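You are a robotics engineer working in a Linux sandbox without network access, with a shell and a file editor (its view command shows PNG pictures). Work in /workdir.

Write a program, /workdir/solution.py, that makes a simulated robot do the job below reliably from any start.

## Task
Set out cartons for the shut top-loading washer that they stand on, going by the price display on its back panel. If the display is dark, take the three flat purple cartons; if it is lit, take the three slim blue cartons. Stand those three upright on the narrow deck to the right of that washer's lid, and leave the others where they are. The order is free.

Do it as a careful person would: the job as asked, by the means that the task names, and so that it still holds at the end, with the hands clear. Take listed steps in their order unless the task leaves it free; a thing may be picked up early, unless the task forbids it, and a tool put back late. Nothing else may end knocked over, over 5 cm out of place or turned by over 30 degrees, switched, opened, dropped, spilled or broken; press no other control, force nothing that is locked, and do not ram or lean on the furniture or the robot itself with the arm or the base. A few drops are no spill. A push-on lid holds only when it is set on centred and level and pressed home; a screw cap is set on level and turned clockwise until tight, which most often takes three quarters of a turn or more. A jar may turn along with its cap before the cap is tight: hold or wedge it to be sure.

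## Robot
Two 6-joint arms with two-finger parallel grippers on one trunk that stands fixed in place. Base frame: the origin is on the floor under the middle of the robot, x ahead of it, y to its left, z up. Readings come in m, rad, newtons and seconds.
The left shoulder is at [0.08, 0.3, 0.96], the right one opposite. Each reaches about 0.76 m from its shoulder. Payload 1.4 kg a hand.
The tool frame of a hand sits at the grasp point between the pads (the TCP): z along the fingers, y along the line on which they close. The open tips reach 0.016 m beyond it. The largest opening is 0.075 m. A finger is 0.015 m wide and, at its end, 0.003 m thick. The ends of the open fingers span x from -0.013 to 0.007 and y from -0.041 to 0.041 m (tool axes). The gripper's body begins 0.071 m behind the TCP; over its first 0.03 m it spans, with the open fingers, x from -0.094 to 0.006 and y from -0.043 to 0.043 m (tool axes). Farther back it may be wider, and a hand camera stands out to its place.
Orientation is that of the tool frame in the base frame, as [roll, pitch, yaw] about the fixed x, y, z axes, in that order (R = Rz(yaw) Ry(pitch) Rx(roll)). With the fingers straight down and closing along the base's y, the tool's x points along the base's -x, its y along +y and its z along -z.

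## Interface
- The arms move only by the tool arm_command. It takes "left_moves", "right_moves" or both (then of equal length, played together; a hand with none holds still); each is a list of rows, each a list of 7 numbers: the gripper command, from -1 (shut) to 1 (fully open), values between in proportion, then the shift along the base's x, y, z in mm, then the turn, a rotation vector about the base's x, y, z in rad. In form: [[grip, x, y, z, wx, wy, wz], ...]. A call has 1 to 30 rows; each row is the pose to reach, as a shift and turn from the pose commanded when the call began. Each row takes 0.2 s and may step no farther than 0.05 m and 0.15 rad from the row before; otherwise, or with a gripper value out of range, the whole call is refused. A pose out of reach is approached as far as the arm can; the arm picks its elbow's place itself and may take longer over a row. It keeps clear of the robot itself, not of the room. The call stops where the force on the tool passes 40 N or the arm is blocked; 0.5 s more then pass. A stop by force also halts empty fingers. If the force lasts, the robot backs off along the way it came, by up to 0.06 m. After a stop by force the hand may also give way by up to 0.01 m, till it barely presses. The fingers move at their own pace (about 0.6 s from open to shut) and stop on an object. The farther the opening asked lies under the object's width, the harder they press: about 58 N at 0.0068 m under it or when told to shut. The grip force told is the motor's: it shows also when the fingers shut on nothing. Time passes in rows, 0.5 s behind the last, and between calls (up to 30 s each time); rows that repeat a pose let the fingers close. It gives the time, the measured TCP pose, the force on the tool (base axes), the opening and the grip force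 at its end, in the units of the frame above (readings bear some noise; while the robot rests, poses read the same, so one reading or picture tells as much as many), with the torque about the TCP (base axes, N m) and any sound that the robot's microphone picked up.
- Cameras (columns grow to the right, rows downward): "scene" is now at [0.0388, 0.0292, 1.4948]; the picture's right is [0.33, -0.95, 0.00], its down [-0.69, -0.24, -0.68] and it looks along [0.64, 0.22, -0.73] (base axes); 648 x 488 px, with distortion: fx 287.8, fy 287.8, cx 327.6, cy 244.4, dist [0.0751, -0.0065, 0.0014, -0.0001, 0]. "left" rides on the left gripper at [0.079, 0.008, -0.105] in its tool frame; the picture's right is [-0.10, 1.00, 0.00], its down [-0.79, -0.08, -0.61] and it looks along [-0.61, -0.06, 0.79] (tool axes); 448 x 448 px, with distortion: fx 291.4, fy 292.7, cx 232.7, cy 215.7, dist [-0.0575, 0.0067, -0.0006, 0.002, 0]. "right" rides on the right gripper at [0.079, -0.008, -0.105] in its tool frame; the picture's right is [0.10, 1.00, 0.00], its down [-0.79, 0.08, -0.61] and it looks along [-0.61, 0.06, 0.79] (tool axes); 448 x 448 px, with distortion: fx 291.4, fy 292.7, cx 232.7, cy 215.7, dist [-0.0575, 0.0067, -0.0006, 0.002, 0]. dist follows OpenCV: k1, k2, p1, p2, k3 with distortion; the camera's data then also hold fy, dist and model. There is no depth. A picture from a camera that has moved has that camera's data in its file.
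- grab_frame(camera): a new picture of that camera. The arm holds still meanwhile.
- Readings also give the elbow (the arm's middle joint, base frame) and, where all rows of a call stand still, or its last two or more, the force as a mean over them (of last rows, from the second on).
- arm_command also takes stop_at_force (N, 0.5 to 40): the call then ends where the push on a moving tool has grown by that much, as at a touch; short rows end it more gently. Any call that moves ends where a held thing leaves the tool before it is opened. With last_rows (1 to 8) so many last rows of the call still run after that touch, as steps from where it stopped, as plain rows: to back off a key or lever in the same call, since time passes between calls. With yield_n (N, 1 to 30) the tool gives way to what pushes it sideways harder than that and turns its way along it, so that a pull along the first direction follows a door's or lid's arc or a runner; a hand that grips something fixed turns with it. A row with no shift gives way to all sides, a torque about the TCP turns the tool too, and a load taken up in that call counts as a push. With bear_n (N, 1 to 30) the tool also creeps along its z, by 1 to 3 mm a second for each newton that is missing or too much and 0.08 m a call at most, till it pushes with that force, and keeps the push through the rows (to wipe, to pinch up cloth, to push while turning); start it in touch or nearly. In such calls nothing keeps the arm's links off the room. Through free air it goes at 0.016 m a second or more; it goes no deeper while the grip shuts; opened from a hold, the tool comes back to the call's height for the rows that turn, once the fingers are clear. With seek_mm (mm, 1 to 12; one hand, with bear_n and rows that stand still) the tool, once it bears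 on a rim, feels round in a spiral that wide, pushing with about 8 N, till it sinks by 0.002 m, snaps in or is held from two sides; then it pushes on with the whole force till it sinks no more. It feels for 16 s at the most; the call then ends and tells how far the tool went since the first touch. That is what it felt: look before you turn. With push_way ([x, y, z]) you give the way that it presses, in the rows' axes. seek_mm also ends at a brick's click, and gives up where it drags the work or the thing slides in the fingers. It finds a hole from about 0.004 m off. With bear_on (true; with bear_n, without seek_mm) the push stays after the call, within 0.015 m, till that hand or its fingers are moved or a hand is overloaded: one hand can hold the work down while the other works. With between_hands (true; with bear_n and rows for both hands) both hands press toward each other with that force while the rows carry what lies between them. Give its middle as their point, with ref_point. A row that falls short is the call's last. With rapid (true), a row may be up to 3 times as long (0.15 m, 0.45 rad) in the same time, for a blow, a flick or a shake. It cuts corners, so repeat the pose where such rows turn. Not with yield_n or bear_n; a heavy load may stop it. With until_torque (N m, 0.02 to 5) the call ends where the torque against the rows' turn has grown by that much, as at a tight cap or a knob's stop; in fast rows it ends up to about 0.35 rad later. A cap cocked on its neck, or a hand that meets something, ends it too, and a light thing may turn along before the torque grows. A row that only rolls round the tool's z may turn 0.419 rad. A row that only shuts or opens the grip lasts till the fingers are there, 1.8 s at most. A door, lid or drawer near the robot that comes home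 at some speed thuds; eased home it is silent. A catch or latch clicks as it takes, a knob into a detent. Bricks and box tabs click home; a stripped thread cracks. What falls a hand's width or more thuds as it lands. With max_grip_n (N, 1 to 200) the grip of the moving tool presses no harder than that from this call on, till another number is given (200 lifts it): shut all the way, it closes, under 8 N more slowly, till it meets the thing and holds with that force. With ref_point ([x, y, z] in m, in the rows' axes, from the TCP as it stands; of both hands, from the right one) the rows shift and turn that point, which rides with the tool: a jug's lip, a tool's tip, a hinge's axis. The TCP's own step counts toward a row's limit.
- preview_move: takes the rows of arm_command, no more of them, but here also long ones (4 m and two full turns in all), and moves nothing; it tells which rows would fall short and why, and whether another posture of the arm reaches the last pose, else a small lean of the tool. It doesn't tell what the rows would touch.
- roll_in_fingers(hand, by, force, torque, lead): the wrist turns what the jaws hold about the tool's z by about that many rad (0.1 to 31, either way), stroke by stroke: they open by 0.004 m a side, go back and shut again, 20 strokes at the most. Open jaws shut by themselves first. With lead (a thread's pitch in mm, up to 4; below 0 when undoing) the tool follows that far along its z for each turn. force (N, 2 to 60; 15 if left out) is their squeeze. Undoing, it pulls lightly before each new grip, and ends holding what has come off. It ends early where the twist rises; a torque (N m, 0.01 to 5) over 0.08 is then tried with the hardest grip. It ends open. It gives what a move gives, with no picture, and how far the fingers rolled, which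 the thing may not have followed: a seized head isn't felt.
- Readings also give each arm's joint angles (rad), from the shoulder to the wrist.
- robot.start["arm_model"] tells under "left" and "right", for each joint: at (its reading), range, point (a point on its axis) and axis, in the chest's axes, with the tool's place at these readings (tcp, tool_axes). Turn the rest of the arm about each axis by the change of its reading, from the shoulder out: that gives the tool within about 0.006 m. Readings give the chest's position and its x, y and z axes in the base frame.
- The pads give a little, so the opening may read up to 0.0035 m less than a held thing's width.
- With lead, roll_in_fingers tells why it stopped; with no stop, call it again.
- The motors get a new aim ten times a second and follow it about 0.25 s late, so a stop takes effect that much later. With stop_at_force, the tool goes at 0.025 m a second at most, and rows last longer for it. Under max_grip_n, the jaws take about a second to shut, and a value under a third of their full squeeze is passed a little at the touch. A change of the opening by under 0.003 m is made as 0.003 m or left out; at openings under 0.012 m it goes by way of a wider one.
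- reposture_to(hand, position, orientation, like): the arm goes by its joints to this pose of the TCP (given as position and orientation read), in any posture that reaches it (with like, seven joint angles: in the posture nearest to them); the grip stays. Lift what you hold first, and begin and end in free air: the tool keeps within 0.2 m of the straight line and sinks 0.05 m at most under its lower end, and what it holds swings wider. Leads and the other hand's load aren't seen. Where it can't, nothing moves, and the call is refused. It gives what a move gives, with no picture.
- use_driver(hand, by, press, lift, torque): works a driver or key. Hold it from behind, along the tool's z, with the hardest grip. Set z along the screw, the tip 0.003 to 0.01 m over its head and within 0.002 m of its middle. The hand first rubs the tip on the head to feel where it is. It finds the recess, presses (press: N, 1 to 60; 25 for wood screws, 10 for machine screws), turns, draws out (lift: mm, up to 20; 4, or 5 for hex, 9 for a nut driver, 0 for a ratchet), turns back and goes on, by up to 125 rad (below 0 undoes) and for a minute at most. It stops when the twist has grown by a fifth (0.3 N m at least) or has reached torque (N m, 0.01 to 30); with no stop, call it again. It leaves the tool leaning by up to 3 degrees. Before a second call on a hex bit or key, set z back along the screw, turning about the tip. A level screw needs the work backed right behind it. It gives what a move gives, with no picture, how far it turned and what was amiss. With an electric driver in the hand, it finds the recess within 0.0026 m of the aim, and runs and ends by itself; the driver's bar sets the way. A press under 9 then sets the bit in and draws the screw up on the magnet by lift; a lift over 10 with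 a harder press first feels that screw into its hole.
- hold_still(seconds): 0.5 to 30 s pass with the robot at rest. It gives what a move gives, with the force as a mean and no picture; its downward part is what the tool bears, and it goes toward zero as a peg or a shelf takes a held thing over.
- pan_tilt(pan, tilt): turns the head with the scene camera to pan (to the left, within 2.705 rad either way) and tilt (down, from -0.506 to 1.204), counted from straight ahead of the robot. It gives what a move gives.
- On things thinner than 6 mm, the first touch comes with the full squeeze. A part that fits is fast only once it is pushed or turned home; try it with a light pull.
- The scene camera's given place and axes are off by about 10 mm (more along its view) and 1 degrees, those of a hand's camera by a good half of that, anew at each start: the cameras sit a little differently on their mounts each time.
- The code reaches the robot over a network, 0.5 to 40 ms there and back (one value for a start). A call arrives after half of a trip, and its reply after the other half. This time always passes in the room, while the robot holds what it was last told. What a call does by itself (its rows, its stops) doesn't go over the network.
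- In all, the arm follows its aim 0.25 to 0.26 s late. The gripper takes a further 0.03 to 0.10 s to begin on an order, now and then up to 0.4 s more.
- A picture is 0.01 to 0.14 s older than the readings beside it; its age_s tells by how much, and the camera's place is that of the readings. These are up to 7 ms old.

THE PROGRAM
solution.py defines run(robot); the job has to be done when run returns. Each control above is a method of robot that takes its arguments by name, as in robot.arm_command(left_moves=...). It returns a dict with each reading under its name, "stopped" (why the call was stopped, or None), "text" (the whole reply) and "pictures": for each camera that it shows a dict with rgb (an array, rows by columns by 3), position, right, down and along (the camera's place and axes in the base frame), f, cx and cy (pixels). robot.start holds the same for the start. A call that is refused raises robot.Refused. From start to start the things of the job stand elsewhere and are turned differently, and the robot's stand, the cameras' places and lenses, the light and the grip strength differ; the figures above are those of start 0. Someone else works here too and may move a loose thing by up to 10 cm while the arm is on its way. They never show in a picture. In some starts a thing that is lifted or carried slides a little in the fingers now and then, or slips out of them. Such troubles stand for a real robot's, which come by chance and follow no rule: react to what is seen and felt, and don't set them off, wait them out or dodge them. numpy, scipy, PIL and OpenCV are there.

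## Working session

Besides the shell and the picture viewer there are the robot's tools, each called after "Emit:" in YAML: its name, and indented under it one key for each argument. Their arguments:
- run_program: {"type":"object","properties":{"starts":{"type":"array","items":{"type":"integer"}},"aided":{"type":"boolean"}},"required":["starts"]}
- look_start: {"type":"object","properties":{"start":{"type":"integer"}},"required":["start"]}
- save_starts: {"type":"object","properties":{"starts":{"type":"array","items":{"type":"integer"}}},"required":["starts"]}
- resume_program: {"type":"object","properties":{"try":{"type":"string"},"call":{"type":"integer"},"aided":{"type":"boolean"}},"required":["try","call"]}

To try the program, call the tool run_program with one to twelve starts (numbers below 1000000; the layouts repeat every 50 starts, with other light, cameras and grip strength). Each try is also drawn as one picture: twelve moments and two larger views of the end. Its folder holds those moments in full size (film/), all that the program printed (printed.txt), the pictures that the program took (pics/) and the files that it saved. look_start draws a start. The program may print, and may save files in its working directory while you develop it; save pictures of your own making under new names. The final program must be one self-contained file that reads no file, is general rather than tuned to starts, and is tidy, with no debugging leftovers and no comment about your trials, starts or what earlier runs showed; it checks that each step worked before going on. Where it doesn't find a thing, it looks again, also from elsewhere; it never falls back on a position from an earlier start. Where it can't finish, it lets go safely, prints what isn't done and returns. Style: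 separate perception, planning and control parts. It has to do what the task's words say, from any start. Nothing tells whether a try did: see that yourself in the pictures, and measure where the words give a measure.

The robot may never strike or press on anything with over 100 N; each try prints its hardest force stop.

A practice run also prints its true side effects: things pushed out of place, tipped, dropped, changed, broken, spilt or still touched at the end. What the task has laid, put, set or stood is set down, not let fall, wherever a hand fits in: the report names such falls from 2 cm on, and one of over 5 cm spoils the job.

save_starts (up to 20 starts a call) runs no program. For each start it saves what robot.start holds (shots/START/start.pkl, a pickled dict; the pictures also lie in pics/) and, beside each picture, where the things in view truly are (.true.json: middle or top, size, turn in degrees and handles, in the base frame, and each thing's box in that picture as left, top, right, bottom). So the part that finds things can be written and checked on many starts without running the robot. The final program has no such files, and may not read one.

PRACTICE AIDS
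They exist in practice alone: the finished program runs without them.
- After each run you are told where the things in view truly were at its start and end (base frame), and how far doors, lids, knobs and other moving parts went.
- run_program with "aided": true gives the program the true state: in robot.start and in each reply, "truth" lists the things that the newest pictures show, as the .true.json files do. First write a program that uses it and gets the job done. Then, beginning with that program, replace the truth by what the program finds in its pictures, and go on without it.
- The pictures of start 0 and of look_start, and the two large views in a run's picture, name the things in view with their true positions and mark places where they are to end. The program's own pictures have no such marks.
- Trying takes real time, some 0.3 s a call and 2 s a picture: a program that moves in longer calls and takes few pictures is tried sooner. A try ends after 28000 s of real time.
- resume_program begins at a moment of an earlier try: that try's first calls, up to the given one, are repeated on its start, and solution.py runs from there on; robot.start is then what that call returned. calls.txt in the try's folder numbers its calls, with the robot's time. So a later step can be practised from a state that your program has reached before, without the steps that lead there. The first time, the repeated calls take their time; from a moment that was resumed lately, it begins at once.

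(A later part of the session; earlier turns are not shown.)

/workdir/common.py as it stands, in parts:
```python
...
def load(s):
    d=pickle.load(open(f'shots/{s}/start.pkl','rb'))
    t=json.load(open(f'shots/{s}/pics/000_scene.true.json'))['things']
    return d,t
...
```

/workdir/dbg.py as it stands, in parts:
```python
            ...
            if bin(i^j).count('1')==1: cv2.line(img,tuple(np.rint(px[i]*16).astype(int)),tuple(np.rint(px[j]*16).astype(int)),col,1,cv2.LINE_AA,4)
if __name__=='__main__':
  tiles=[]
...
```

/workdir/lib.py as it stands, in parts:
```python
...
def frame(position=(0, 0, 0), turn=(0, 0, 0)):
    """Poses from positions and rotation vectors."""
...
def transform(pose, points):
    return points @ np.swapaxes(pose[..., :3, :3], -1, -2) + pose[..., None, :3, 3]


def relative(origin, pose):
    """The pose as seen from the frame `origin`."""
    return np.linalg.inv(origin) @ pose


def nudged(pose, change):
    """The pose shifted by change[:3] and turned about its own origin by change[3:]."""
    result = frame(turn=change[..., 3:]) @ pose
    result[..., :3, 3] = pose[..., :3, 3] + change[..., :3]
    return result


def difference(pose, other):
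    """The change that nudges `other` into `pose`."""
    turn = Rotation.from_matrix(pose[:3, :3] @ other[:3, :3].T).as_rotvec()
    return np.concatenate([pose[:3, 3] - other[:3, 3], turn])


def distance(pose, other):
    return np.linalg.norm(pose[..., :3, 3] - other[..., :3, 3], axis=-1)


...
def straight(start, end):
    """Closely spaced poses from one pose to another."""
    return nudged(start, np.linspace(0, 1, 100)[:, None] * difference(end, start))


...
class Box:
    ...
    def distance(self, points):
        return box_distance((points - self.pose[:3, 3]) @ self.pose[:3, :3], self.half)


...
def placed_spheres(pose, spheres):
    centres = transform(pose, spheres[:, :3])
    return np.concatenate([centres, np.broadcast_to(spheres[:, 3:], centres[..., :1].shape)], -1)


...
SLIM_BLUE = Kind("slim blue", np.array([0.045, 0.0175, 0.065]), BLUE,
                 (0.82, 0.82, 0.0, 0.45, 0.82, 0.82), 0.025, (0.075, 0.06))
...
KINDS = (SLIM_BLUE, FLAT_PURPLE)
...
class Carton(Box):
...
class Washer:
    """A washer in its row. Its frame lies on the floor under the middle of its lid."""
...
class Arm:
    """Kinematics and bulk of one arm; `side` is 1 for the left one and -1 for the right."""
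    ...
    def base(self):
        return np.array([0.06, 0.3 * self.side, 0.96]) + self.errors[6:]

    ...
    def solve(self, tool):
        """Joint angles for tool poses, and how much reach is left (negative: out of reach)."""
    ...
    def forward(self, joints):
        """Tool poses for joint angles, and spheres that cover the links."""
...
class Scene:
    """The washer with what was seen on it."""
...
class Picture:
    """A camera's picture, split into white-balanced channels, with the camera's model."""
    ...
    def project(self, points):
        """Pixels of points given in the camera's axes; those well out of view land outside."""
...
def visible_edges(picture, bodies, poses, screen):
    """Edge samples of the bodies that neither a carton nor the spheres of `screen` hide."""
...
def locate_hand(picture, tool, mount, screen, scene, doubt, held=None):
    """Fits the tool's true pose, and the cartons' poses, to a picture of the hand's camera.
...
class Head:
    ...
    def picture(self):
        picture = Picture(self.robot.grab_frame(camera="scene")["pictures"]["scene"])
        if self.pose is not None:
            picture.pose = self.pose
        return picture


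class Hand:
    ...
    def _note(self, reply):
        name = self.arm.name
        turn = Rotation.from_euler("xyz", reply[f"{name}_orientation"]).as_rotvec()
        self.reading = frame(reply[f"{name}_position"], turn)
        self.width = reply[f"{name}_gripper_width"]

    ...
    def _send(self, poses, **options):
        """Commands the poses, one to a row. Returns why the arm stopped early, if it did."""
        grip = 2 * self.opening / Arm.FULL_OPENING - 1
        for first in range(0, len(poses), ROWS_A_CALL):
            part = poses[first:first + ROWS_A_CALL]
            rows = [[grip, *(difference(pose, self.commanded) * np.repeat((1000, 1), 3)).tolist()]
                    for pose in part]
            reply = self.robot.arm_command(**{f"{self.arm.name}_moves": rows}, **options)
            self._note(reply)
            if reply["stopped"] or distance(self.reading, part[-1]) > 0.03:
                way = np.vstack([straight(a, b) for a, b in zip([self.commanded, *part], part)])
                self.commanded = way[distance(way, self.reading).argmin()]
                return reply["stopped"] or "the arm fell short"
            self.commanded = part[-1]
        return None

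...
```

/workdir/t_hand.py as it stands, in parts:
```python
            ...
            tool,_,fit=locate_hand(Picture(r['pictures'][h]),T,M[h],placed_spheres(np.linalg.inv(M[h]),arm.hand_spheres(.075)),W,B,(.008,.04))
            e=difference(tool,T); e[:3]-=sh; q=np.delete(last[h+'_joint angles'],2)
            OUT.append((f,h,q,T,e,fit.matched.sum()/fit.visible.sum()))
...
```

Emit:
run_program:
  starts: [1,2,3,4,5,6]
  aided: true

```text
start 1: the program ran to its end; ended at 215 s after 114 calls; force stops 0; side effects: none; picture: runs/011_start1/film.png
truly, at the start (base frame, m): dye catcher box middle [0.484, 0.131, 0.984], turned 140.0 degrees; washer five deck top [0.555, -0.07, 0.908], turned -90.0 degrees; dye catcher box middle [0.47, 0.238, 0.984], turned -19.0 degrees; dye catcher box middle [0.461, 0.337, 0.984], turned -155.0 degrees; washer five lid middle [0.558, 0.207, 0.915], turned to -0.0 degrees (shut 0.0, open 99.0); washer six lid middle [0.558, -0.451, 0.915], turned to -0.0 degrees (shut 0.0, open 99.0); dryer sheet box middle [0.63, 0.253, 0.932], turned -90.0 degrees; dryer sheet box middle [0.63, 0.363, 0.932], turned -90.0 degrees; dryer sheet box middle [0.63, 0.143, 0.932], turned -90.0 degrees
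truly, at the end (base frame, m): dye catcher box middle [0.435, -0.067, 0.973], turned 149.0 degrees; washer five deck top [0.555, -0.07, 0.908], turned -90.0 degrees; dye catcher box middle [0.661, -0.073, 0.973], turned 17.0 degrees; dye catcher box middle [0.564, -0.057, 0.973], turned 107.0 degrees; washer six lid middle [0.558, -0.451, 0.915], turned to -0.0 degrees (shut 0.0, open 99.0); dryer sheet box middle [0.63, 0.363, 0.932], turned -90.0 degrees
truly, parts that move: washer five lid turns from 0 (shut) to 99 (open) degrees: -0 at the start, -0 to -0 on the way, -0 at the end; washer six lid turns from 0 (shut) to 99 (open) degrees: -0 at the start, -0 to -0 on the way, -0 at the end; washer five gentle button slides from 0 (shut) to 2 (open) mm: -0 at the start, -0 to -0 on the way, -0 at the end; washer five hot button slides from 0 (shut) to 2 (open) mm: -0 at the start, -0 to -0 on the way, -0 at the end; washer five rinse button slides from 0 (shut) to 2 (open) mm: -0 at the start, -0 to -0 on the way, -0 at the end; washer five warm button slides from 0 (shut) to 2 (open) mm: -0 at the start, -0 to -0 on the way, -0 at the end; washer five heavy button slides from 0 (shut) to 2 (open) mm: -0 at the start, -0 to -0 on the way, -0 at the end; washer five cold button slides from 0 (shut) to 2 (open) mm: -0 at the start, -0 to -0 on the way, -0 at the end
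The display is lit: the slim blue cartons are wanted.
Done: the three cartons stand on the deck.

start 2: the program ran to its end; ended at 171 s after 87 calls; force stops 0; side effects: none; picture: runs/011_start2/film.png
truly, at the start (base frame, m): dye catcher box middle [0.508, 0.088, 0.984], turned 45.0 degrees; washer five deck top [0.555, -0.02, 0.908], turned -90.0 degrees; dye catcher box middle [0.486, 0.207, 0.984], turned 5.0 degrees; dye catcher box middle [0.517, 0.418, 0.984], turned 30.0 degrees; washer five lid middle [0.558, 0.257, 0.915], turned to -0.0 degrees (shut 0.0, open 99.0); washer six lid middle [0.558, -0.401, 0.915], turned to -0.0 degrees (shut 0.0, open 99.0); dryer sheet box middle [0.665, 0.27, 0.932], turned -90.0 degrees; dryer sheet box middle [0.665, 0.38, 0.932], turned -90.0 degrees; dryer sheet box middle [0.665, 0.16, 0.932], turned -90.0 degrees
truly, at the end (base frame, m): dye catcher box middle [0.652, -0.022, 0.973], turned 16.0 degrees; dye catcher box middle [0.509, -0.015, 0.973], turned 0.0 degrees; dye catcher box middle [0.408, -0.015, 0.973], turned -90.0 degrees; washer six lid middle [0.558, -0.401, 0.915], turned to -0.0 degrees (shut 0.0, open 99.0); washer five lid middle [0.558, 0.257, 0.915], turned to -0.0 degrees (shut 0.0, open 99.0)
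truly, parts that move: washer five lid turns from 0 (shut) to 99 (open) degrees: -0 at the start, -0 to -0 on the way, -0 at the end; washer six lid turns from 0 (shut) to 99 (open) degrees: -0 at the start, -0 to -0 on the way, -0 at the end; washer five start button slides from 0 (shut) to 2 (open) mm: -0 at the start, -0 to -0 on the way, -0 at the end; washer five cold button slides from 0 (shut) to 2 (open) mm: -0 at the start, -0 to -0 on the way, -0 at the end; washer five heavy button slides from 0 (shut) to 2 (open) mm: -0 at the start, -0 to -0 on the way, -0 at the end; washer five warm button slides from 0 (shut) to 2 (open) mm: -0 at the start, -0 to -0 on the way, -0 at the end; washer five rinse button slides from 0 (shut) to 2 (open) mm: -0 at the start, -0 to -0 on the way, -0 at the end; washer five hot button slides from 0 (shut) to 2 (open) mm: -0 at the start, -0 to -0 on the way, -0 at the end
The display is lit: the slim blue cartons are wanted.
Done: the three cartons stand on the deck.

start 3: the program ran to its end; ended at 179 s after 92 calls; force stops 0; side effects: none; picture: runs/011_start3/film.png
truly, at the start (base frame, m): dye catcher box middle [0.674, 0.006, 0.984], turned -10.0 degrees; washer five deck top [0.655, -0.12, 0.908], turned -90.0 degrees; dye catcher box middle [0.621, 0.105, 0.984], turned 19.0 degrees; dye catcher box middle [0.581, 0.235, 0.984], turned -13.0 degrees; washer five lid middle [0.658, 0.157, 0.915], turned to -0.0 degrees (shut 0.0, open 99.0); washer six lid middle [0.658, -0.501, 0.915], turned to -0.0 degrees (shut 0.0, open 99.0)
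truly, at the end (base frame, m): dye catcher box middle [0.61, -0.114, 0.973], turned -16.0 degrees; dye catcher box middle [0.744, -0.119, 0.973], turned 19.0 degrees; dye catcher box middle [0.496, -0.111, 0.973], turned -75.0 degrees; washer six lid middle [0.658, -0.501, 0.915], turned to -0.0 degrees (shut 0.0, open 99.0)
truly, parts that move: washer five lid turns from 0 (shut) to 99 (open) degrees: -0 at the start, -0 to -0 on the way, -0 at the end; washer six lid turns from 0 (shut) to 99 (open) degrees: -0 at the start, -0 to -0 on the way, -0 at the end; washer five heavy button slides from 0 (shut) to 2 (open) mm: -0 at the start, -0 to -0 on the way, -0 at the end; washer five start button slides from 0 (shut) to 2 (open) mm: -0 at the start, -0 to -0 on the way, -0 at the end; washer five rinse button slides from 0 (shut) to 2 (open) mm: -0 at the start, -0 to -0 on the way, -0 at the end; washer five cold button slides from 0 (shut) to 2 (open) mm: -0 at the start, -0 to -0 on the way, -0 at the end; washer five warm button slides from 0 (shut) to 2 (open) mm: -0 at the start, -0 to -0 on the way, -0 at the end; washer five gentle button slides from 0 (shut) to 2 (open) mm: -0 at the start, -0 to -0 on the way, -0 at the end
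The display is lit: the slim blue cartons are wanted.
Not done: only 2 of the slim blue cartons stand on the deck.

start 4: the program ran to its end; ended at 220 s after 116 calls; force stops 0; side effects: none; picture: runs/011_start4/film.png
truly, at the start (base frame, m): dye catcher box middle [0.634, 0.043, 0.984], turned 80.0 degrees; washer five deck top [0.605, -0.07, 0.908], turned -90.0 degrees; dye catcher box middle [0.532, 0.043, 0.984], turned 111.0 degrees; dye catcher box middle [0.592, 0.27, 0.984], turned 140.0 degrees; washer five lid middle [0.608, 0.207, 0.915], turned to -0.0 degrees (shut 0.0, open 99.0); washer six lid middle [0.608, -0.451, 0.915], turned to -0.0 degrees (shut 0.0, open 99.0); dryer sheet box middle [0.733, 0.33, 0.932], turned -90.0 degrees; dryer sheet box middle [0.733, 0.22, 0.932], turned -90.0 degrees
truly, at the end (base frame, m): dye catcher box middle [0.722, -0.073, 0.973], turned 29.0 degrees; dye catcher box middle [0.448, -0.063, 0.973], turned 106.0 degrees; dye catcher box middle [0.586, -0.069, 0.973], turned 134.0 degrees; washer six lid middle [0.608, -0.451, 0.915], turned to -0.0 degrees (shut 0.0, open 99.0)
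truly, parts that move: washer five lid turns from 0 (shut) to 99 (open) degrees: -0 at the start, -0 to -0 on the way, -0 at the end; washer six lid turns from 0 (shut) to 99 (open) degrees: -0 at the start, -0 to -0 on the way, -0 at the end; washer five gentle button slides from 0 (shut) to 2 (open) mm: -0 at the start, -0 to -0 on the way, -0 at the end; washer five hot button slides from 0 (shut) to 2 (open) mm: -0 at the start, -0 to -0 on the way, -0 at the end; washer five rinse button slides from 0 (shut) to 2 (open) mm: -0 at the start, -0 to -0 on the way, -0 at the end; washer five warm button slides from 0 (shut) to 2 (open) mm: -0 at the start, -0 to -0 on the way, -0 at the end; washer five heavy button slides from 0 (shut) to 2 (open) mm: -0 at the start, -0 to -0 on the way, -0 at the end; washer five cold button slides from 0 (shut) to 2 (open) mm: -0 at the start, -0 to -0 on the way, -0 at the end
The display is lit: the slim blue cartons are wanted.
Done: the three cartons stand on the deck.

start 5: the program ran to its end; ended at 179 s after 89 calls; force stops 0; side effects: none; picture: runs/011_start5/film.png
truly, at the start (base frame, m): dye catcher box middle [0.543, -0.004, 0.984], turned 179.0 degrees; washer five deck top [0.605, -0.12, 0.908], turned -90.0 degrees; dye catcher box middle [0.546, 0.111, 0.984], turned 150.0 degrees; dye catcher box middle [0.506, 0.267, 0.984], turned 62.0 degrees; washer five lid middle [0.608, 0.157, 0.915], turned to -0.0 degrees (shut 0.0, open 99.0); washer six lid middle [0.608, -0.501, 0.915], turned to -0.0 degrees (shut 0.0, open 99.0); dryer sheet box middle [0.68, 0.244, 0.932], turned -90.0 degrees; dryer sheet box middle [0.68, 0.134, 0.932], turned -90.0 degrees
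truly, at the end (base frame, m): dye catcher box middle [0.702, -0.121, 0.973], turned -163.0 degrees; dye catcher box middle [0.56, -0.118, 0.973], turned 164.0 degrees; dye catcher box middle [0.443, -0.114, 0.973], turned -89.0 degrees; washer six lid middle [0.608, -0.501, 0.915], turned to -0.0 degrees (shut 0.0, open 99.0)
truly, parts that move: washer five lid turns from 0 (shut) to 99 (open) degrees: -0 at the start, -0 to -0 on the way, -0 at the end; washer six lid turns from 0 (shut) to 99 (open) degrees: -0 at the start, -0 to -0 on the way, -0 at the end; washer five gentle button slides from 0 (shut) to 2 (open) mm: -0 at the start, -0 to -0 on the way, -0 at the end; washer five rinse button slides from 0 (shut) to 2 (open) mm: -0 at the start, -0 to -0 on the way, -0 at the end; washer five hot button slides from 0 (shut) to 2 (open) mm: -0 at the start, -0 to -0 on the way, -0 at the end; washer five warm button slides from 0 (shut) to 2 (open) mm: -0 at the start, -0 to -0 on the way, -0 at the end; washer five heavy button slides from 0 (shut) to 2 (open) mm: -0 at the start, -0 to -0 on the way, -0 at the end; washer five cold button slides from 0 (shut) to 2 (open) mm: -0 at the start, -0 to -0 on the way, -0 at the end
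The display is lit: the slim blue cartons are wanted.
Done: the three cartons stand on the deck.

start 6: the program ran to its end; ended at 246 s after 121 calls; force stops 0; side effects: none; picture: runs/011_start6/film.png
truly, at the start (base frame, m): dye catcher box middle [0.519, 0.08, 0.984], turned -113.0 degrees; washer five deck top [0.655, -0.07, 0.908], turned -90.0 degrees; dye catcher box middle [0.641, 0.162, 0.984], turned -66.0 degrees; dye catcher box middle [0.623, 0.362, 0.984], turned -30.0 degrees; washer five lid middle [0.658, 0.207, 0.915], turned to -0.0 degrees (shut 0.0, open 99.0); washer six lid middle [0.658, -0.451, 0.915], turned to -0.0 degrees (shut 0.0, open 99.0)
truly, at the end (base frame, m): dye catcher box middle [0.734, -0.073, 0.973], turned -165.0 degrees; washer five deck top [0.655, -0.07, 0.908], turned -90.0 degrees; dye catcher box middle [0.591, -0.066, 0.973], turned -15.0 degrees; dye catcher box middle [0.501, -0.064, 0.973], turned -73.0 degrees; washer six lid middle [0.658, -0.451, 0.915], turned to -0.0 degrees (shut 0.0, open 99.0)
truly, parts that move: washer five lid turns from 0 (shut) to 99 (open) degrees: -0 at the start, -0 to -0 on the way, -0 at the end; washer six lid turns from 0 (shut) to 99 (open) degrees: -0 at the start, -0 to -0 on the way, -0 at the end; washer five gentle button slides from 0 (shut) to 2 (open) mm: -0 at the start, -0 to -0 on the way, -0 at the end; washer five start button slides from 0 (shut) to 2 (open) mm: -0 at the start, -0 to -0 on the way, -0 at the end; washer five heavy button slides from 0 (shut) to 2 (open) mm: -0 at the start, -0 to -0 on the way, -0 at the end; washer five cold button slides from 0 (shut) to 2 (open) mm: -0 at the start, -0 to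 -0 on the way, -0 at the end; washer five rinse button slides from 0 (shut) to 2 (open) mm: -0 at the start, -0 to -0 on the way, -0 at the end; washer five warm button slides from 0 (shut) to 2 (open) mm: -0 at the start, -0 to -0 on the way, -0 at the end
The display is lit: the slim blue cartons are wanted.
Starting this carton anew: the carton is not where it was seen.
Done: the three cartons stand on the deck.
```

```bash
cd /workdir; cat runs/011_start1/trace.txt | cut -c1-220 | grep -v "^  look\|lower\|STOP.*changed by as"; echo; grep -n "survey\|MOVE\|INT" runs/011_start3/trace.txt; echo;  cat runs/011_start6/trace.txt | cut -c1-220 | grep -v "lower\|STOP.*changed by as"
```

```text
   truth 4 [('dye', 484, 131, 984, 140, 0), ('dye', 470, 238, 984, -19, 0), ('dye', 461, 337, 984, -155, 0), ('dry', 630, 363, 932, -90, 0)]
survey 5 [575, 212, 0]0 ['[501, 136, 984]139', '[487, 243, 984]-19', '[479, 343, 984]-155'] 6 margins []
   truth 7 [('dry', 630, 253, 932, -90, 0), ('dry', 630, 143, 932, -90, 0)]
survey 12 [575, 212, 0]0 ['[501, 136, 984]139', '[487, 243, 984]-19', '[479, 343, 984]-155'] 6 margins []
MOVE left [501, 136, 984]139 dip 50 skew 0 open 0.06 way [-33.8  29.7  53.6] cost 2.7 to deck
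  fingers 24 0 -> 0.0342 [486, 148, 1022]-41
   truth 26 [('dye', 480, 132, 1005, 140, 1)]
  est 26 [492, 138, 1008]-40 tilt [-0.  -0.2] hold [-19.5   0.2  38.6] w 0.0342
   truth 28 [('dye', 441, -66, 1001, 149, 2)]
  est 28 [459, -61, 1002]-30 tilt [-1.   0.2] hold [-19.2  -0.2  38.8] w 0.0342
  carried 28 spot [455, -65, 973]-30 toolz 1012 w 0.0342
  fingers 34 0.06 -> 0.0602 [438, -55, 1014]-31
   truth 37 [('dye', 435, -67, 973, 149, 0)]
survey 37 [575, 212, 0]0 ['[452, -64, 973]149', '[487, 243, 984]-19', '[479, 343, 984]-156'] 6 margins [21]
MOVE left [487, 243, 984]-19 dip 60 skew 0 open 0.06 way [-33.1  11.5  60.6] cost 3.0 to LID
  fingers 49 0 -> 0.0342 [471, 251, 1023]-18
   truth 51 [('dye', 467, 238, 1008, -19, 1)]
  est 51 [487, 244, 1008]-19 tilt [-0.1 -0.2] hold [-19.3   0.6  38.9] w 0.0342
   truth 53 [('dye', 468, 88, 1010, 0, 1)]
  est 53 [486, 93, 1014]0 tilt [-1.3  0.5] hold [-19.7   0.5  38.8] w 0.0342
  carried 53 spot [490, 92, 984]0 toolz 1023 w 0.0342
  fingers 59 0.06 -> 0.0602 [471, 92, 1026]0
   truth 62 [('dye', 470, 87, 984, -1, 0)]
survey 62 [575, 212, 0]0 ['[452, -64, 973]149', '[487, 93, 984]0', '[479, 343, 984]-155'] 6 margins [21]
MOVE right [487, 93, 984]0 dip 20 skew 0 open 0.075 way [-65.8  -0.5  23.9] cost 0.1 to deck
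  fingers 73 0 -> 0.0342 [470, 96, 1024]0
   truth 75 [('dye', 469, 91, 1004, 0, 1)]
  est 75 [490, 95, 1003]-2 tilt [ 0.2 -0.7] hold [-19.2   0.6  39.5] w 0.0342
   truth 77 [('dye', 668, -67, 991, 16, 6)]
  est 77 [693, -62, 989]14 tilt [-3.6  1.1] hold [-19.7   0.6  39.5] w 0.0342
  carried 77 spot [695, -65, 973]15 toolz 1013 w 0.0342
  fingers 84 0.06 -> 0.0602 [672, -69, 1014]17
   truth 87 [('dye', 661, -73, 973, 17, 0)]
survey 87 [575, 212, 0]0 ['[681, -67, 973]19', '[452, -63, 973]149', '[479, 343, 984]-155'] 6 margins [26, 20]
MOVE left [479, 343, 984]-155 dip 20 skew 0 open 0.075 way [-59.8 -27.4  23.9] cost 0.1 to deck
  fingers 100 0 -> 0.0342 [461, 335, 1024]24
   truth 102 [('dye', 458, 337, 993, -155, 3)]
  est 102 [476, 345, 992]24 tilt [-1.6  0.6] hold [-19.4   0.5  40.3] w 0.0342
   truth 105 [('dye', 565, -54, 1003, 108, 3)]
  est 105 [577, -58, 1004]-73 tilt [-1.7 -0.3] hold [-19.5   0.8  40.3] w 0.0342
  carried 105 spot [575, -65, 973]-75 toolz 1013 w 0.0342
  fingers 111 0.06 -> 0.0602 [572, -44, 1017]-75
   truth 114 [('dye', 564, -57, 973, 107, 0)]
survey 114 [575, 212, 0]0 ['[680, -67, 973]18', '[452, -63, 973]149', '[580, -54, 973]107'] 6 margins [27, 21, 1]

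2:survey 7 [663, 163, 0]0 ['[681, 11, 984]169', '[628, 111, 984]20', '[587, 240, 984]-14'] 6 margins []
6:survey 14 [663, 163, 0]0 ['[681, 11, 984]169', '[628, 111, 984]20', '[587, 240, 984]-14'] 6 margins []
7:MOVE right [628, 111, 984]20 dip 10 skew 0 open 0.075 way [-64.7 -23.8  12.2] cost 0.6 to deck
22:survey 38 [663, 163, 0]0 ['[752, -113, 973]22', '[681, 11, 984]169', '[588, 241, 984]-14'] 6 margins [26]
23:MOVE left [681, 11, 984]169 dip 10 skew 0 open 0.075 way [-67.7  12.8  12.2] cost 0.5 to deck
38:survey 64 [663, 163, 0]0 ['[751, -114, 973]20', '[617, -109, 973]-14', '[587, 240, 984]-14'] 6 margins [27, 26]
39:MOVE left [587, 240, 984]-14 dip 20 skew 0 open 0.075 way [-63.9  15.5  23.9] cost 0.1 to deck
56:survey 92 [663, 163, 0]0 ['[501, -107, 973]-74', '[682, -120, 973]-9'] 5 margins [4, 30]

   truth 6 [('dye', 519, 80, 984, -113, 0), ('dye', 641, 162, 984, -66, 0), ('dye', 623, 362, 984, -30, 0)]
survey 7 [660, 205, 0]0 ['[522, 78, 984]-114', '[643, 160, 984]-60', '[626, 360, 984]-30'] 6 margins []
   truth 9 [('dry', 793, 220, 932, -90, 0), ('dry', 793, 330, 932, -90, 0)]
  look 9 OK [-4.6  1.4  7.6] [-1.  -1.4  0.6] 189/210 113/163 95/138 96/146 0/0 28/45 29/33 [[0, -1, 2], [3, 1, -5], [1, 2, -1]]
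  look 12 OK [-5.4 -0.9  9.5] [-0.  -4.1  4.1] 138/150 103/155 46/72 60/97 33/60 7/21 3/5 [[-1, -2, 1], [-1, -2, -2], [-2, 0, -1]]
survey 14 [660, 205, 0]0 ['[522, 78, 984]-115', '[643, 160, 984]-60', '[626, 361, 984]-30'] 6 margins []
MOVE right [522, 78, 984]-115 dip 10 skew 0 open 0.075 way [-28.7 -62.7  12.2] cost 0.2 to deck
   truth 16 [('dry', 793, 110, 932, -90, 0)]
  look 19 OK [ 2.4 -1.3 -4.9] [-0.2  0.   0.1] 23/39 69/98 48/89 0/0 3/23 0/18 0/0 [[0, 1, 0], [-2, 0, -5]]
  look 22 FAIL [2.6 1.5 1.3] [0.  0.3 0.2] 14/26 30/93 57/103 0/0 5/7 0/15 0/0 [[-2, -1, -5]]
  INT in take 22 the carton is not where it was seen
survey 25 [660, 205, 0]0 ['[522, 78, 984]-115', '[643, 160, 984]-59', '[626, 361, 984]-30'] 6 margins []
MOVE right [522, 78, 984]-115 dip 30 skew 0 open 0.075 way [-25.2 -55.2  35. ] cost 0.8 to LID
  look 30 OK [-1.1 -0.1  1.1] [-0.   0.1 -0.5] 70/79 70/90 50/116 15/21 20/49 3/26 0/0 [[0, 0, 0]]
  look 33 OK [ 0.3 -0.8 -3.4] [ 0.  -0.2  0. ] 36/44 61/102 60/135 0/0 14/30 1/25 0/0 [[-1, -1, 0]]
  fingers 36 0 -> 0.0348 [514, 60, 1025]65
   truth 38 [('dye', 518, 78, 1005, -113, 1)]
  look 38 OK [-1.2  1.1  0.6] [ 0.  -0.  -0.2] 35/43 61/139 0/0 14/30 1/26 0/0 57/96 held True [-0.2 -0.7 -0.1] [ 0.7 -0.8  0.6]
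  est 38 [519, 77, 1005]66 tilt [0.2 1.1] hold [-19.3   0.2  41.1] w 0.0348
   truth 40 [('dye', 534, 86, 1002, -148, 2)]
  look 40 OK [ 0.4  4.2 -0.6] [-0.3  0.   0.1] 76/89 28/38 46/88 36/68 0/0 8/12 90/96 held True [-0.5  0.2 -0.5] [ 0.1 -0.2  0.8]
  est 40 [537, 85, 1002]31 tilt [-0.9 -0.4] hold [-18.9  -0.1  41.6] w 0.0348
  carried 40 spot [540, 85, 984]30 toolz 1026 w 0.0348
  fingers 46 0.06 -> 0.0597 [524, 75, 1025]28
   truth 49 [('dye', 534, 84, 984, -150, 0)]
survey 49 [660, 205, 0]0 ['[538, 82, 984]-150', '[643, 160, 984]-60', '[626, 361, 984]-30'] 6 margins []
MOVE right [538, 82, 984]-150 dip 10 skew 0 open 0.075 way [-59.7 -34.4  12.2] cost 0.2 to deck
  look 54 OK [-0.1 -1.  -0.1] [-0.2 -0.4  0.6] 71/85 95/95 38/66 20/76 19/49 0/10 9/15 [[1, 2, 0], [-5, -1, 1]]
  look 57 OK [ 0.7  2.4 -1. ] [0.  0.1 0.2] 48/64 91/94 34/41 21/75 3/21 0/0 8/12 [[2, 1, 0], [-1, 1, 0]]
  fingers 60 0 -> 0.0342 [522, 73, 1025]30
   truth 62 [('dye', 532, 82, 986, -150, 3)]
  look 62 OK [-0.4 -0.2 -2.6] [-0.2 -0.2 -0.2] 53/70 0/0 25/77 31/66 0/0 6/8 55/94 held True [ 1.1 -0.2  0. ] [-0.4 -0.6  0.2]
  est 62 [537, 83, 984]30 tilt [-1.8 -1. ] hold [-20.8  -0.6  40.5] w 0.0342
   truth 64 [('dye', 728, -67, 1001, -165, 3)]
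  look 64 OK [-0.3  1.8  2.9] [ 0.5  0.2 -0.1] 78/78 0/0 0/0 3/26 0/0 0/0 70/95 held True [ 0.4  0.1 -0. ] [ 0.4  1.6 -0.1]
  est 64 [734, -67, 1007]15 tilt [-2.8  0.8] hold [-21.2  -0.7  40.5] w 0.0342
  carried 64 spot [740, -72, 973]15 toolz 1014 w 0.0342
  fingers 70 0.06 -> 0.0603 [719, -78, 1017]15
   truth 73 [('dye', 734, -73, 973, -165, 0)]
survey 73 [660, 205, 0]0 ['[737, -75, 973]-165', '[643, 160, 984]-60', '[626, 361, 984]-30'] 6 margins [28]
MOVE left [643, 160, 984]-60 dip 10 skew 0 open 0.075 way [ 0.  0. 70.] cost 0.6 to deck
  look 78 OK [ 6.  -5.2 -4.1] [-0.1  0.3  0.6] 28/28 0/0 32/35 0/0 0/0 0/0 0/0 [[-1, 2, -2]]
  look 81 OK [-3.5  0.6  4.1] [ 0.1  0.3 -0.3] 40/59 0/0 75/90 0/0 13/44 0/0 0/0 [[3, -2, -1]]
  fingers 85 0 -> 0.0348 [636, 176, 1023]-61
   truth 87 [('dye', 642, 165, 993, -64, 2)]
  look 87 OK [ 5.6 -1.9 -0.6] [-0.4  0.5  0.2] 39/56 0/0 0/0 17/50 0/0 0/0 81/101 held True [ 9.6  1.1 -0.1] [-0.4  0.1 -1. ]
  est 87 [650, 152, 992]-62 tilt [-1.4 -2.6] hold [-24.6  -0.2  39. ] w 0.0345
   truth 89 [('dye', 584, -59, 994, -14, 3)]
  look 89 OK [-7.9  3.  -4.4] [ 2.   0.  -0.4] 114/115 29/44 0/0 1/5 0/0 0/0 73/97 held True [-3.3 -1.3 -0.2] [ 0.2 -1.3  0.8]
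  est 89 [588, -64, 996]-15 tilt [-0.7  2.9] hold [-21.3   1.1  39.1] w 0.0342
  carried 89 spot [600, -72, 973]-15 toolz 1012 w 0.0342
  fingers 96 0.06 -> 0.0603 [579, -65, 1020]-15
   truth 99 [('dye', 591, -66, 973, -15, 0)]
survey 99 [660, 205, 0]0 ['[737, -75, 973]-166', '[596, -68, 973]-12', '[626, 360, 984]-30'] 6 margins [29, 29]
MOVE left [626, 360, 984]-30 dip 30 skew 0 open 0.075 way [-52.4  30.4  35. ] cost 0.0 to deck
  look 104 OK [-1.1  3.3 -0.8] [-1.1 -0.7  0.7] 178/189 51/118 0/7 89/92 28/50 9/19 31/51 [[0, -2, 2]]
  look 107 OK [ 1.1  3.8 -0.2] [ 0.3  0.1 -0.3] 103/121 68/103 0/0 95/99 32/50 10/19 33/47 [[-2, -1, -1], [-1, 1, 0]]
  fingers 109 0 -> 0.0345 [609, 372, 1028]-29
   truth 111 [('dye', 617, 366, 984, -28, 0)]
  look 111 OK [ 1.3 -1.9 -2.6] [-0.1 -0.4  0.1] 145/152 47/89 0/0 25/46 7/13 33/47 65/94 held True [-8.1  3.  -0.5] [-0.2 -2.7 -2.4]
  est 111 [620, 361, 1006]-30 tilt [ 2.4 -0.1] hold [-12.6   1.2  43.9] w 0.0342
   truth 113 [('dye', 505, -56, 981, -72, 5)]
  look 113 OK [ 4.   2.  -0.9] [ 1.3 -0.   0.2] 44/47 0/1 81/161 0/0 0/0 0/0 67/94 held True [ 2.4 -0.2 -0.1] [0.2 1.8 0.2]
  est 113 [505, -65, 1004]-74 tilt [-4.1  0.7] hold [-15.    1.4  43.9] w 0.0342
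  carried 113 spot [500, -72, 973]-75 toolz 1017 w 0.0342
  fingers 118 0.06 -> 0.06 [498, -58, 1040]-73
   truth 121 [('dye', 501, -64, 973, -73, 0)]
survey 121 [660, 205, 0]0 ['[737, -75, 973]-166', '[594, -68, 973]-13', '[503, -67, 973]-73'] 6 margins [29, 29, 7]
```

```bash
cd /workdir; export OMP_NUM_THREADS=1; cat dbg.py; cat > looks.py <<'E'
# python looks.py run idx... : draws the fitted models on the hand pictures
from lib import *
import sys,pickle,lib
def overlay(pic,rgb,bodies,poses,screen=None,S=1):
    im=cv2.resize(np.ascontiguousarray(rgb[...,::-1]),None,fx=S,fy=S,interpolation=cv2.INTER_CUBIC)
    im=(255*(im/255.)**0.7).astype(np.uint8)
    sm,ow=visible_edges(pic,bodies,np.array(poses),screen)
    px=pic.project(transform(np.array(poses)[ow],sm[:,None,:3])[:,0])
    for p,o in zip(px,ow): cv2.circle(im,tuple(int(v) for v in (p+.5)*S),1,(0,0,255) if o<len(bodies)-1 else (0,255,255),-1)
    return im
def redo(LOG,L):
    i,tool,mount,screen,W,C,doubt,held=L
    d=list(LOG[i][2]['pictures'].values())[0]; pic=Picture(d)
    K={k.name:k for k in KINDS}
    sc=Scene(Washer(W),[Carton(K[n].half,p,K[n]) for n,p in C],[])
    h=None if held is None else Carton(SLIM_BLUE.half,held,SLIM_BLUE)
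    return d,pic,sc,h,locate_hand(pic,tool,mount,screen,sc,doubt,h)
if __name__=='__main__':
    LOG,LOOKS=pickle.load(open(f'runs/{sys.argv[1]}/log.pkl','rb')); ims=[]
    for L in LOOKS:
        if str(L[0]) not in sys.argv[2:]: continue
        d,pic,sc,h,r=redo(LOG,L); i,tool,mount,screen=L[:4]
        T=r.tool if r.tool is not None else tool
        bodies=[Washer,*[c.kind for c in sc.cartons]]; poses=[relative(T@mount,p) for p in [sc.washer.pose,*[r.cartons.get(c,c.pose) for c in sc.cartons]]]
        if h: bodies.append(h.kind); poses.append(relative(mount,np.linalg.inv(r.hold) if r.hold is not None else h.pose))
        im=overlay(pic,d['rgb'],bodies,poses,placed_spheres(np.linalg.inv(mount),screen))
        cv2.putText(im,str(i),(5,20),0,.6,(255,255,255),2); ims.append(im)
    while len(ims)%3 and len(ims)>3: ims.append(0*ims[0])
    cv2.imwrite('w/looks.png',np.vstack([np.hstack(ims[k:k+3]) for k in range(0,len(ims),3)]))
E
python looks.py 011_start6 22 62 64 107 111 113
```

```text
from lib import *
import lib, common, sys
np.set_printoptions(suppress=True,linewidth=200,precision=3)
def draw(img,P,c,col,sc,o):
    C=transform(relative(P.pose,c.pose),grid(*[(-1,1)]*3)*c.half); px=((P.project(C)+0.5-o)*sc-0.5)
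    for i in range(8):
        for j in range(i):
            if bin(i^j).count('1')==1: cv2.line(img,tuple(np.rint(px[i]*16).astype(int)),tuple(np.rint(px[j]*16).astype(int)),col,1,cv2.LINE_AA,4)
if __name__=='__main__':
  tiles=[]
  for s in map(int,sys.argv[1:]):
    d,t=common.load(s); P=Picture(d['pictures']['scene']); W,P.pose=locate_washer(P)
    orig=lib.refine_cartons; last={}
    def spy(p,c,o=()):
        r=orig(p,c,o); last['r']=r; return r
    lib.refine_cartons=spy
    B=lib.find_cartons(P,W,SLIM_BLUE); cs,fit=last['r']; print(s,'blue',fit.visible,fit.matched)
    Q=lib.find_cartons(P,W,FLAT_PURPLE,cs); qs,fit=last['r']; print(s,'purple',fit.visible,fit.matched)
    lib.refine_cartons=orig
    c=P.project(transform(np.linalg.inv(P.pose),W.pose[None,:3,3]+[0,0,.95]))[0]; o=np.rint(c-[75,55]).astype(int); sc=4
    crop=lambda im: cv2.resize(im[o[1]:o[1]+110,o[0]:o[0]+150],None,fx=sc,fy=sc,interpolation=cv2.INTER_CUBIC)
    img=crop(np.ascontiguousarray(d['pictures']['scene']['rgb'][...,::-1]))
    ch=crop(np.clip(np.dstack([P.channels[0],0*P.channels[0],P.channels[1]])*255,0,255).astype(np.uint8))
    for c in cs: draw(ch,P,c,(0,255,255),sc,o)
    for c in qs: draw(ch,P,c,(0,255,0),sc,o)
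    tiles.append(np.hstack([img,ch]))
  cv2.imwrite('w/dbg.png',np.vstack(tiles))
```

View /workdir/w/looks.png

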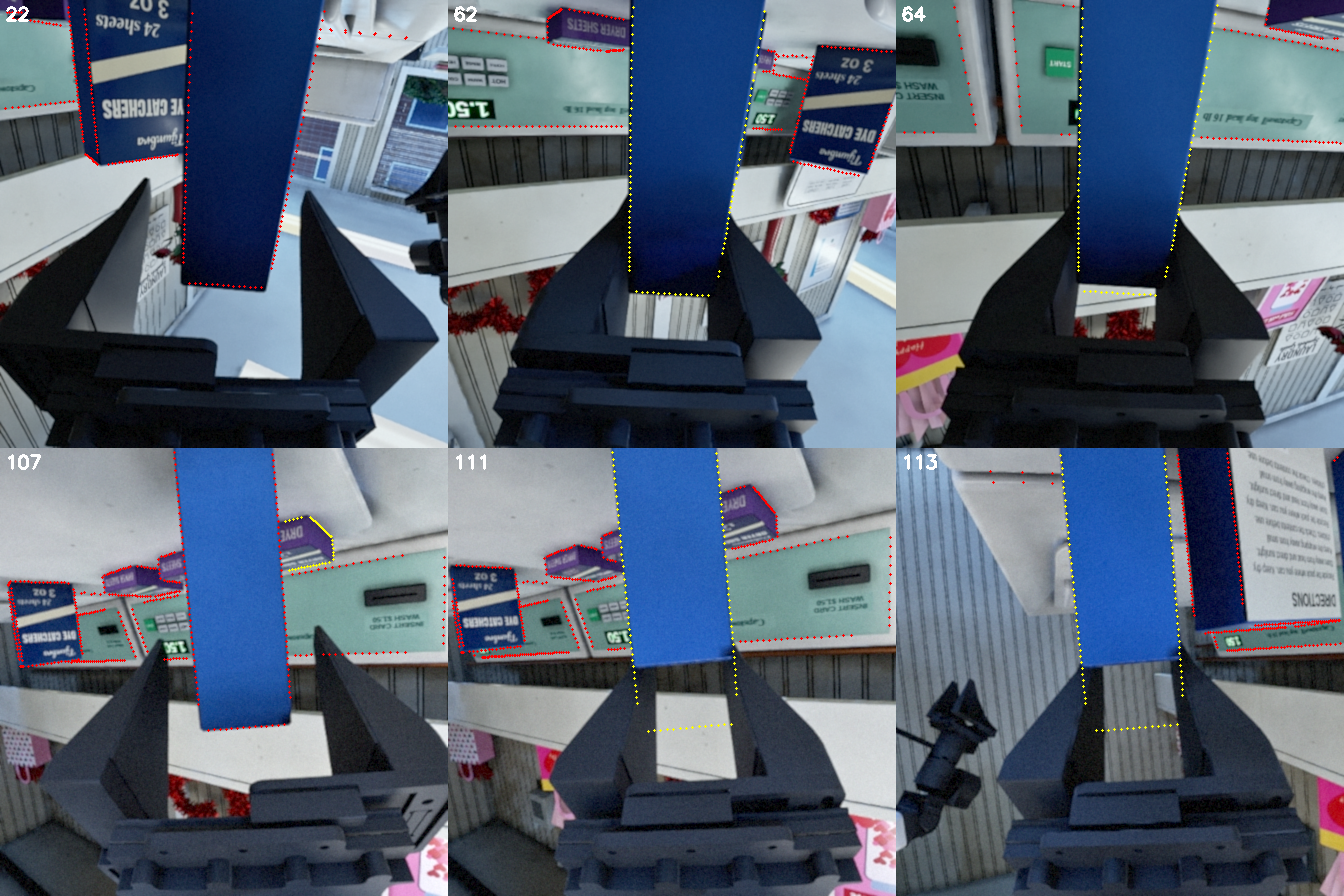

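```bash
cd /workdir; export OMP_NUM_THREADS=1; cat > fric.py <<'E'
from lib import *
import pickle,sys,glob
np.set_printoptions(suppress=True,linewidth=200,precision=1)
def rd(r,n): return frame(r[n+'_position'],Rotation.from_euler('xyz',r[n+'_orientation']).as_rotvec())
def series(run):
    LOG,_=pickle.load(open(f'{run}/log.pkl','rb')); A={'left':Arm('left',1),'right':Arm('right',-1)}
    cmd={n:rd(LOG[0][2],n) for n in A}; last=dict(cmd); out=[]
    for i,(f,kw,r) in enumerate(LOG):
        if f!='arm_command': continue
        n='left' if 'left_moves' in kw else 'right'; rows=np.array(kw[n+'_moves'])
        P=nudged(cmd[n],rows[:,1:]*np.repeat((1e-3,1),3)); R=rd(r,n)
        if r['stopped']:
            way=np.vstack([straight(a,b) for a,b in zip([cmd[n],*P],P)]); new=way[distance(way,R).argmin()]
        else: new=P[-1]
        q=A[n].solve(np.array([cmd[n],*P]))[0]; qr=A[n].solve(R)[0]; qc=A[n].solve(new)[0]
        out.append(dict(i=i,n=n,q=q,qr=qr,qc=qc,q0=A[n].solve(last[n])[0],stop=bool(r['stopped']),w=r[n+'_gripper_width'],e=difference(R,new),J=np.delete(r[n+'_joint angles'],2),F=r[n+'_force']))
        cmd[n]=new; last[n]=R
    return out
if __name__=='__main__':
  for o in series('runs/'+sys.argv[1])[int(sys.argv[2]):int(sys.argv[3])]:
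    print(o['i'],o['n'][0],'S' if o['stop'] else ' ','H' if o['w']<.04 else ' ','move',1000*(o['qc']-o['q'][0]),'  err',1000*(o['qr']-o['qc']),' mm',1000*o['e'][:3],np.array(o['F']))
E
python fric.py 011_start6 36 75
```

```text
61 r   H move [  2.2 -36.3 -57.5  88.5   2.9   2.5]   err [ 1.1 21.3 11.4 11.8  0.1  0.7]  mm [ -1.6  -0.5 -20.2] [ 0.   0.2 -3.8]
63 r   H move [-379.3  490.3 -837.   355.5 -114.2   -9.4]   err [ 5.2 -5.9  6.  19.8  0.7 -1.2]  mm [-3.9  2.3 -3.2] [-10.2  -2.9  -3.1]
65 r   H move [  -1.8  -29.2  142.4 -141.6   -1.6  -19.3]   err [ 3.3 12.8  1.  24.9 -0.5  7.1]  mm [ -2.5   2.  -14.8] [-6.7 -2.2 -2.2]
66 r   H move [ -2.4  -7.4  -3.2 -16.5   0.1  -4.9]   err [ 4.7 20.4  5.1 24.7  1.8  7.5]  mm [ -2.4   2.7 -22. ] [ 0.  -0.1 -2.4]
67 r   H move [-1.7 -7.4 -4.1 -4.6 -1.5 -1.7]   err [ 3.  28.4  4.4 29.7 -0.2  3.5]  mm [ -1.8   1.9 -28.3] [ 1.   0.  -2.6]
68 r   H move [  4.1  16.1  44.8 -17.6   1.4   6.6]   err [ 0.6  6.2 -2.9 13.   1.9 -0.1]  mm [-0.6 -0.1 -5.8] [7.9 2.6 1.2]
69 r S H move [  0.    2.1  23.2 -25.3   0.    0. ]   err [  1.7   3.5 -18.1  27.8   0.2  -0.9]  mm [-0.8  0.9 -0. ] [5.3 1.  1.5]
70 r     move [0. 0. 0. 0. 0. 0.]   err [ 0.4  3.4 -7.3 11.5 -0.8 -0.8]  mm [-0.2  0.3 -1.4] [3.7 1.3 0.2]
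71 r     move [  10.8 -318.7  494.9 -168.6    9.4    1. ]   err [-4.2 17.9 -6.9  0.4 -6.5 -2.3]  mm [ 2.5 -0.9 -7.9] [-0.1 -0.7 -0.9]
72 r     move [-1244.2  -693.9   190.   1209.    -86.8  -101.5]   err [ 3.9  4.9 -2.5 -5.7  2.9  4.4]  mm [ 2.2 -1.  -0.1] [-0.7  1.5 -1.6]
74 l     move [ 556.3  354.2 -346.2 -380.1 -617.1 -186. ]   err [  1.2   5.2 -18.5  35.4  13.4  -7.3]  mm [-2.2  0.9 -1.3] [-6.7 -2.9 -5.3]
76 l     move [ 327.8  408.1 -226.3 -367.7 -407.5 -128.7]   err [  0.8  -4.2 -15.8  42.   15.3 -11.4]  mm [-1.4  1.3  1.7] [-11.8  -0.5  -4.7]
79 l     move [-23.1   7.4 -38.1  70.7 -66.1 -52.2]   err [  8.1  -3.  -11.6  30.4  22.1 -18.7]  mm [-0.2 -2.2  0.7] [-7.  -1.4 -2.8]
80 l     move [  -0.    10.8  260.8 -271.5    0.     0. ]   err [  6.8  -9.7 -22.6  49.8  20.1 -21.2]  mm [-0.1 -1.6  6.1] [-5.6 -0.1  0.7]
82 l     move [  4.8  23.1   7.8 -64.6   5.7  34.8]   err [  2.1  -8.4 -19.9  51.9   8.8 -37. ]  mm [-0.5  0.3  4.7] [-7.3 -0.1  0.4]
83 l     move [  4.7   5.3   1.2 -19.6   9.6  20.1]   err [  1.4  -9.6 -16.9  38.3   0.4 -27.2]  mm [-0.9 -0.3  6.5] [-2.3  0.   0.9]
85 l   H move [0. 0. 0. 0. 0. 0.]   err [  0.7  -6.  -13.4  37.6   4.  -24.8]  mm [-0.7  0.4  3.1] [-2.6 -0.9  0.6]
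86 l   H move [  0.7 -21.1 -84.3 123.6   4.  -24.8]   err [  2.   16.3  -0.   36.    6.6 -19.4]  mm [ -1.3  -0.2 -14.4] [-7.   0.  -4.1]
88 l   H move [ 758.   -85.4  184.7 -267.3 1554.5  391.1]   err [-4.5 -0.2  3.  26.3 -9.1 -2.6]  mm [-0.9  2.9 -6.8] [-4.3  4.1 -2.4]
90 l   H move [-19.3  43.8 -49.8  18.8 -34.1  37. ]   err [ 3.3  4.  -8.2 41.   3.5 -1.9]  mm [-2.9  0.6 -7.2] [-6.   4.5 -1.3]
91 l   H move [ -2.3  -2.    4.7 -28.4  -2.4   1.5]   err [  2.3   4.7 -14.4  56.    2.   -1.7]  mm [-2.9  1.  -8.1] [-1.   0.5  0.3]
92 l   H move [  0.   -1.2   5.9 -19.1   0.3   0.2]   err [  1.5   5.3 -11.9  42.2  -0.2   0. ]  mm [-1.9  0.3 -6.8] [ 0.9 -1.5  0. ]
93 l   H move [ 2.3 12.  15.5 12.6  2.2 -1.7]   err [  0.   -0.4 -19.4  38.2  -2.4   1.2]  mm [-0.7  0.   1.1] [-1.   0.7  0.6]
94 l S H move [  0.    5.7  14.2 -20.    0.    0. ]   err [  0.1  -3.3 -21.3  56.   -0.8   0.9]  mm [-1.8  1.2 -0. ] [ 1.1 -1.3 -1.5]
95 l S H move [ 0.   1.   2.4 -3.4  0.   0. ]   err [  1.   -2.8 -23.9  60.2  -1.1   0.9]  mm [-2.1  0.7 -0. ] [-0.2 -0.5  0.5]
96 l     move [0. 0. 0. 0. 0. 0.]   err [ -0.5  -2.8 -24.2  49.6  -4.2   1.9]  mm [-0.9  0.2  2.3] [-2.6  1.9  0.2]
97 l     move [  71.2 -244.4  299.9  -23.9   65.4   21.3]   err [ -3.7  21.3 -21.6  28.2  -0.2   0.1]  mm [ 2.9  0.1 -7.9] [-0.5  0.4 -1.6]
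98 l     move [-1681.1  -517.2   -52.3  1239.8  -514.5  -112.6]   err [ 6.2 16.9 -5.4  7.1  4.6  1.5]  mm [ 1.8 -0.1 -4.4] [3.4 1.9 0.6]
100 l     move [ 403.   403.2 -330.1 -273.1 -621.2 -463.4]   err [ 4.  -5.2 -4.2 23.5 21.4 -1.3]  mm [-3.5 -0.4 -0.3] [-4.7 -2.9 -2.7]
102 l     move [ 107.2  113.2  -31.5  -40.5 -135.4 -117.1]   err [  1.5   1.6 -18.4  26.4  19.8  -0.7]  mm [-1.3  1.7  1.5] [-3.3 -1.5 -2.4]
105 l     move [ 23.1 -14.    9.2  -3.6  47.7  18.4]   err [ -0.3  15.1 -25.3  27.9   1.7  -9.7]  mm [ 0.4  0.9 -1.4] [3.1 2.1 3. ]
106 l     move [ 100.7  156.2  -80.9 -127.2   77.2   82.9]   err [  0.6  -3.5 -12.1  32.5   1.6 -14.6]  mm [-3.4 -0.6  2. ] [-6.2 -1.2 -1. ]
109 l   H move [0. 0. 0. 0. 0. 0.]   err [  1.9   0.9 -19.6  21.3   6.1  -6.5]  mm [-0.1  0.   3.9] [-4.8 -1.4 -0.2]
110 l   H move [   1.9   13.2 -134.6  124.     6.1   -6.5]   err [  2.3   1.  -12.2  22.8   8.2  -2. ]  mm [-1.8 -0.5  0.6] [-6.5 -2.6 -4.5]
112 l   H move [ 814.4  107.2 -220.5  154.    53.2   -4.7]   err [ -1.4   3.3 -11.5  24.8  18.2  -5.3]  mm [ 0.5  4.1 -1.7] [-8.4  5.1 -5. ]
114 l   H move [  -8.7  -77.   209.3 -177.5  -39.9   27.2]   err [  4.7  18.5 -40.   23.8  23.  -16.7]  mm [ 4.3 -1.1  1.1] [ 5.8 -3.3  2.9]
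115 l   H move [ -3.3 -12.5  27.3 -16.7 -16.   11.9]   err [  2.6  17.  -38.4  18.9  19.3 -22.3]  mm [ 5.4 -0.8  2.2] [ 1.3 -1.  -0.2]
116 l   H move [  3.3   6.6  21.9 -26.7  16.  -11.9]   err [  3.4   8.7 -48.   26.8   5.3  -8.1]  mm [ 2.3 -2.4 10.1] [ 2.6 -1.8  2.9]
117 l S H move [0. 0. 0. 0. 0. 0.]   err [  2.1   9.8 -53.9  35.9   2.8  -8.8]  mm [ 1.9 -1.7 10.6] [-0.6  1.  -0.8]
```

```bash
cd /workdir; export OMP_NUM_THREADS=1; cat > fric2.py <<'E'
from fric import *
np.set_printoptions(suppress=True,linewidth=200,precision=2)
D=np.array([.008,.025,.025,.03,.025,.025])
for run in sorted(glob.glob('runs/011_*')):
  S=series(run)
  for n in('left','right'):
    X=[];Y=[];state=np.zeros(6);A=Arm(n,1 if n=='left' else -1)
    for o in S:
        if o['n']!=n: continue
        q=o['q'] if not o['stop'] else np.array([o['q'][0],o['qc']])
        for dq in np.diff(q,axis=0): state=np.clip(state+2*dq/D,-1,1)
        T=A.forward(o['qc'])[0]; r=np.hypot(*(T[:2,3]-A.base[:2]))
        if o['stop'] or r<.38: continue
        J=np.array([difference(A.forward(o['qc']+1e-4*e)[0],T)/1e-4 for e in np.eye(6)])
        X.append([*(state*J[:,2])[1:4],r,r*(o['w']<.04)]); Y.append(o['e'][2]*1000)
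    X=np.array(X);Y=np.array(Y)
    if len(Y)<10: continue
    c=np.linalg.lstsq(X,Y,rcond=None)[0]; print(run,n,len(Y),c,'std',Y.std().round(1),(Y-X@c).std().round(1),'range',Y.min().round(),Y.max().round())
E
python fric2.py
```

```text
runs/011_start1 left 39 [-9.21 -5.66 -7.36 -3.17 -9.12] std 5.3 3.2 range -15.0 8.0
runs/011_start1 right 15 [-14.05  -3.05  -8.68  -7.08  -8.39] std 9.6 2.6 range -22.0 9.0
runs/011_start2 left 27 [-11.78  -2.93   5.99  -2.32  -5.07] std 5.4 2.4 range -12.0 7.0
runs/011_start2 right 15 [-11.39  -3.03  -9.94  -2.6  -13.82] std 9.1 2.9 range -22.0 7.0
runs/011_start3 left 33 [-9.89 -2.58  3.62 -0.03 -9.64] std 7.2 4.1 range -16.0 12.0
runs/011_start3 right 15 [-10.43  -1.47  -5.9   -3.36 -11.99] std 6.0 3.0 range -14.0 6.0
runs/011_start4 left 44 [-12.49  -6.47  -6.44  -3.49  -7.1 ] std 6.5 2.8 range -14.0 8.0
runs/011_start4 right 17 [ -2.87  -4.66 -11.27   4.14 -11.17] std 4.6 2.5 range -8.0 7.0
runs/011_start5 left 28 [-13.94 -12.46 -12.96  -3.04  -7.19] std 7.6 2.6 range -18.0 11.0
runs/011_start5 right 15 [-11.52  -2.96   8.18  -7.12  -9.56] std 5.3 2.6 range -14.0 6.0
runs/011_start6 left 27 [-3.49 -7.86  3.5   0.58 -4.7 ] std 5.7 4.4 range -14.0 11.0
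runs/011_start6 right 34 [-13.79  -8.   -10.61  -3.03 -10.18] std 7.9 3.0 range -28.0 7.0
```

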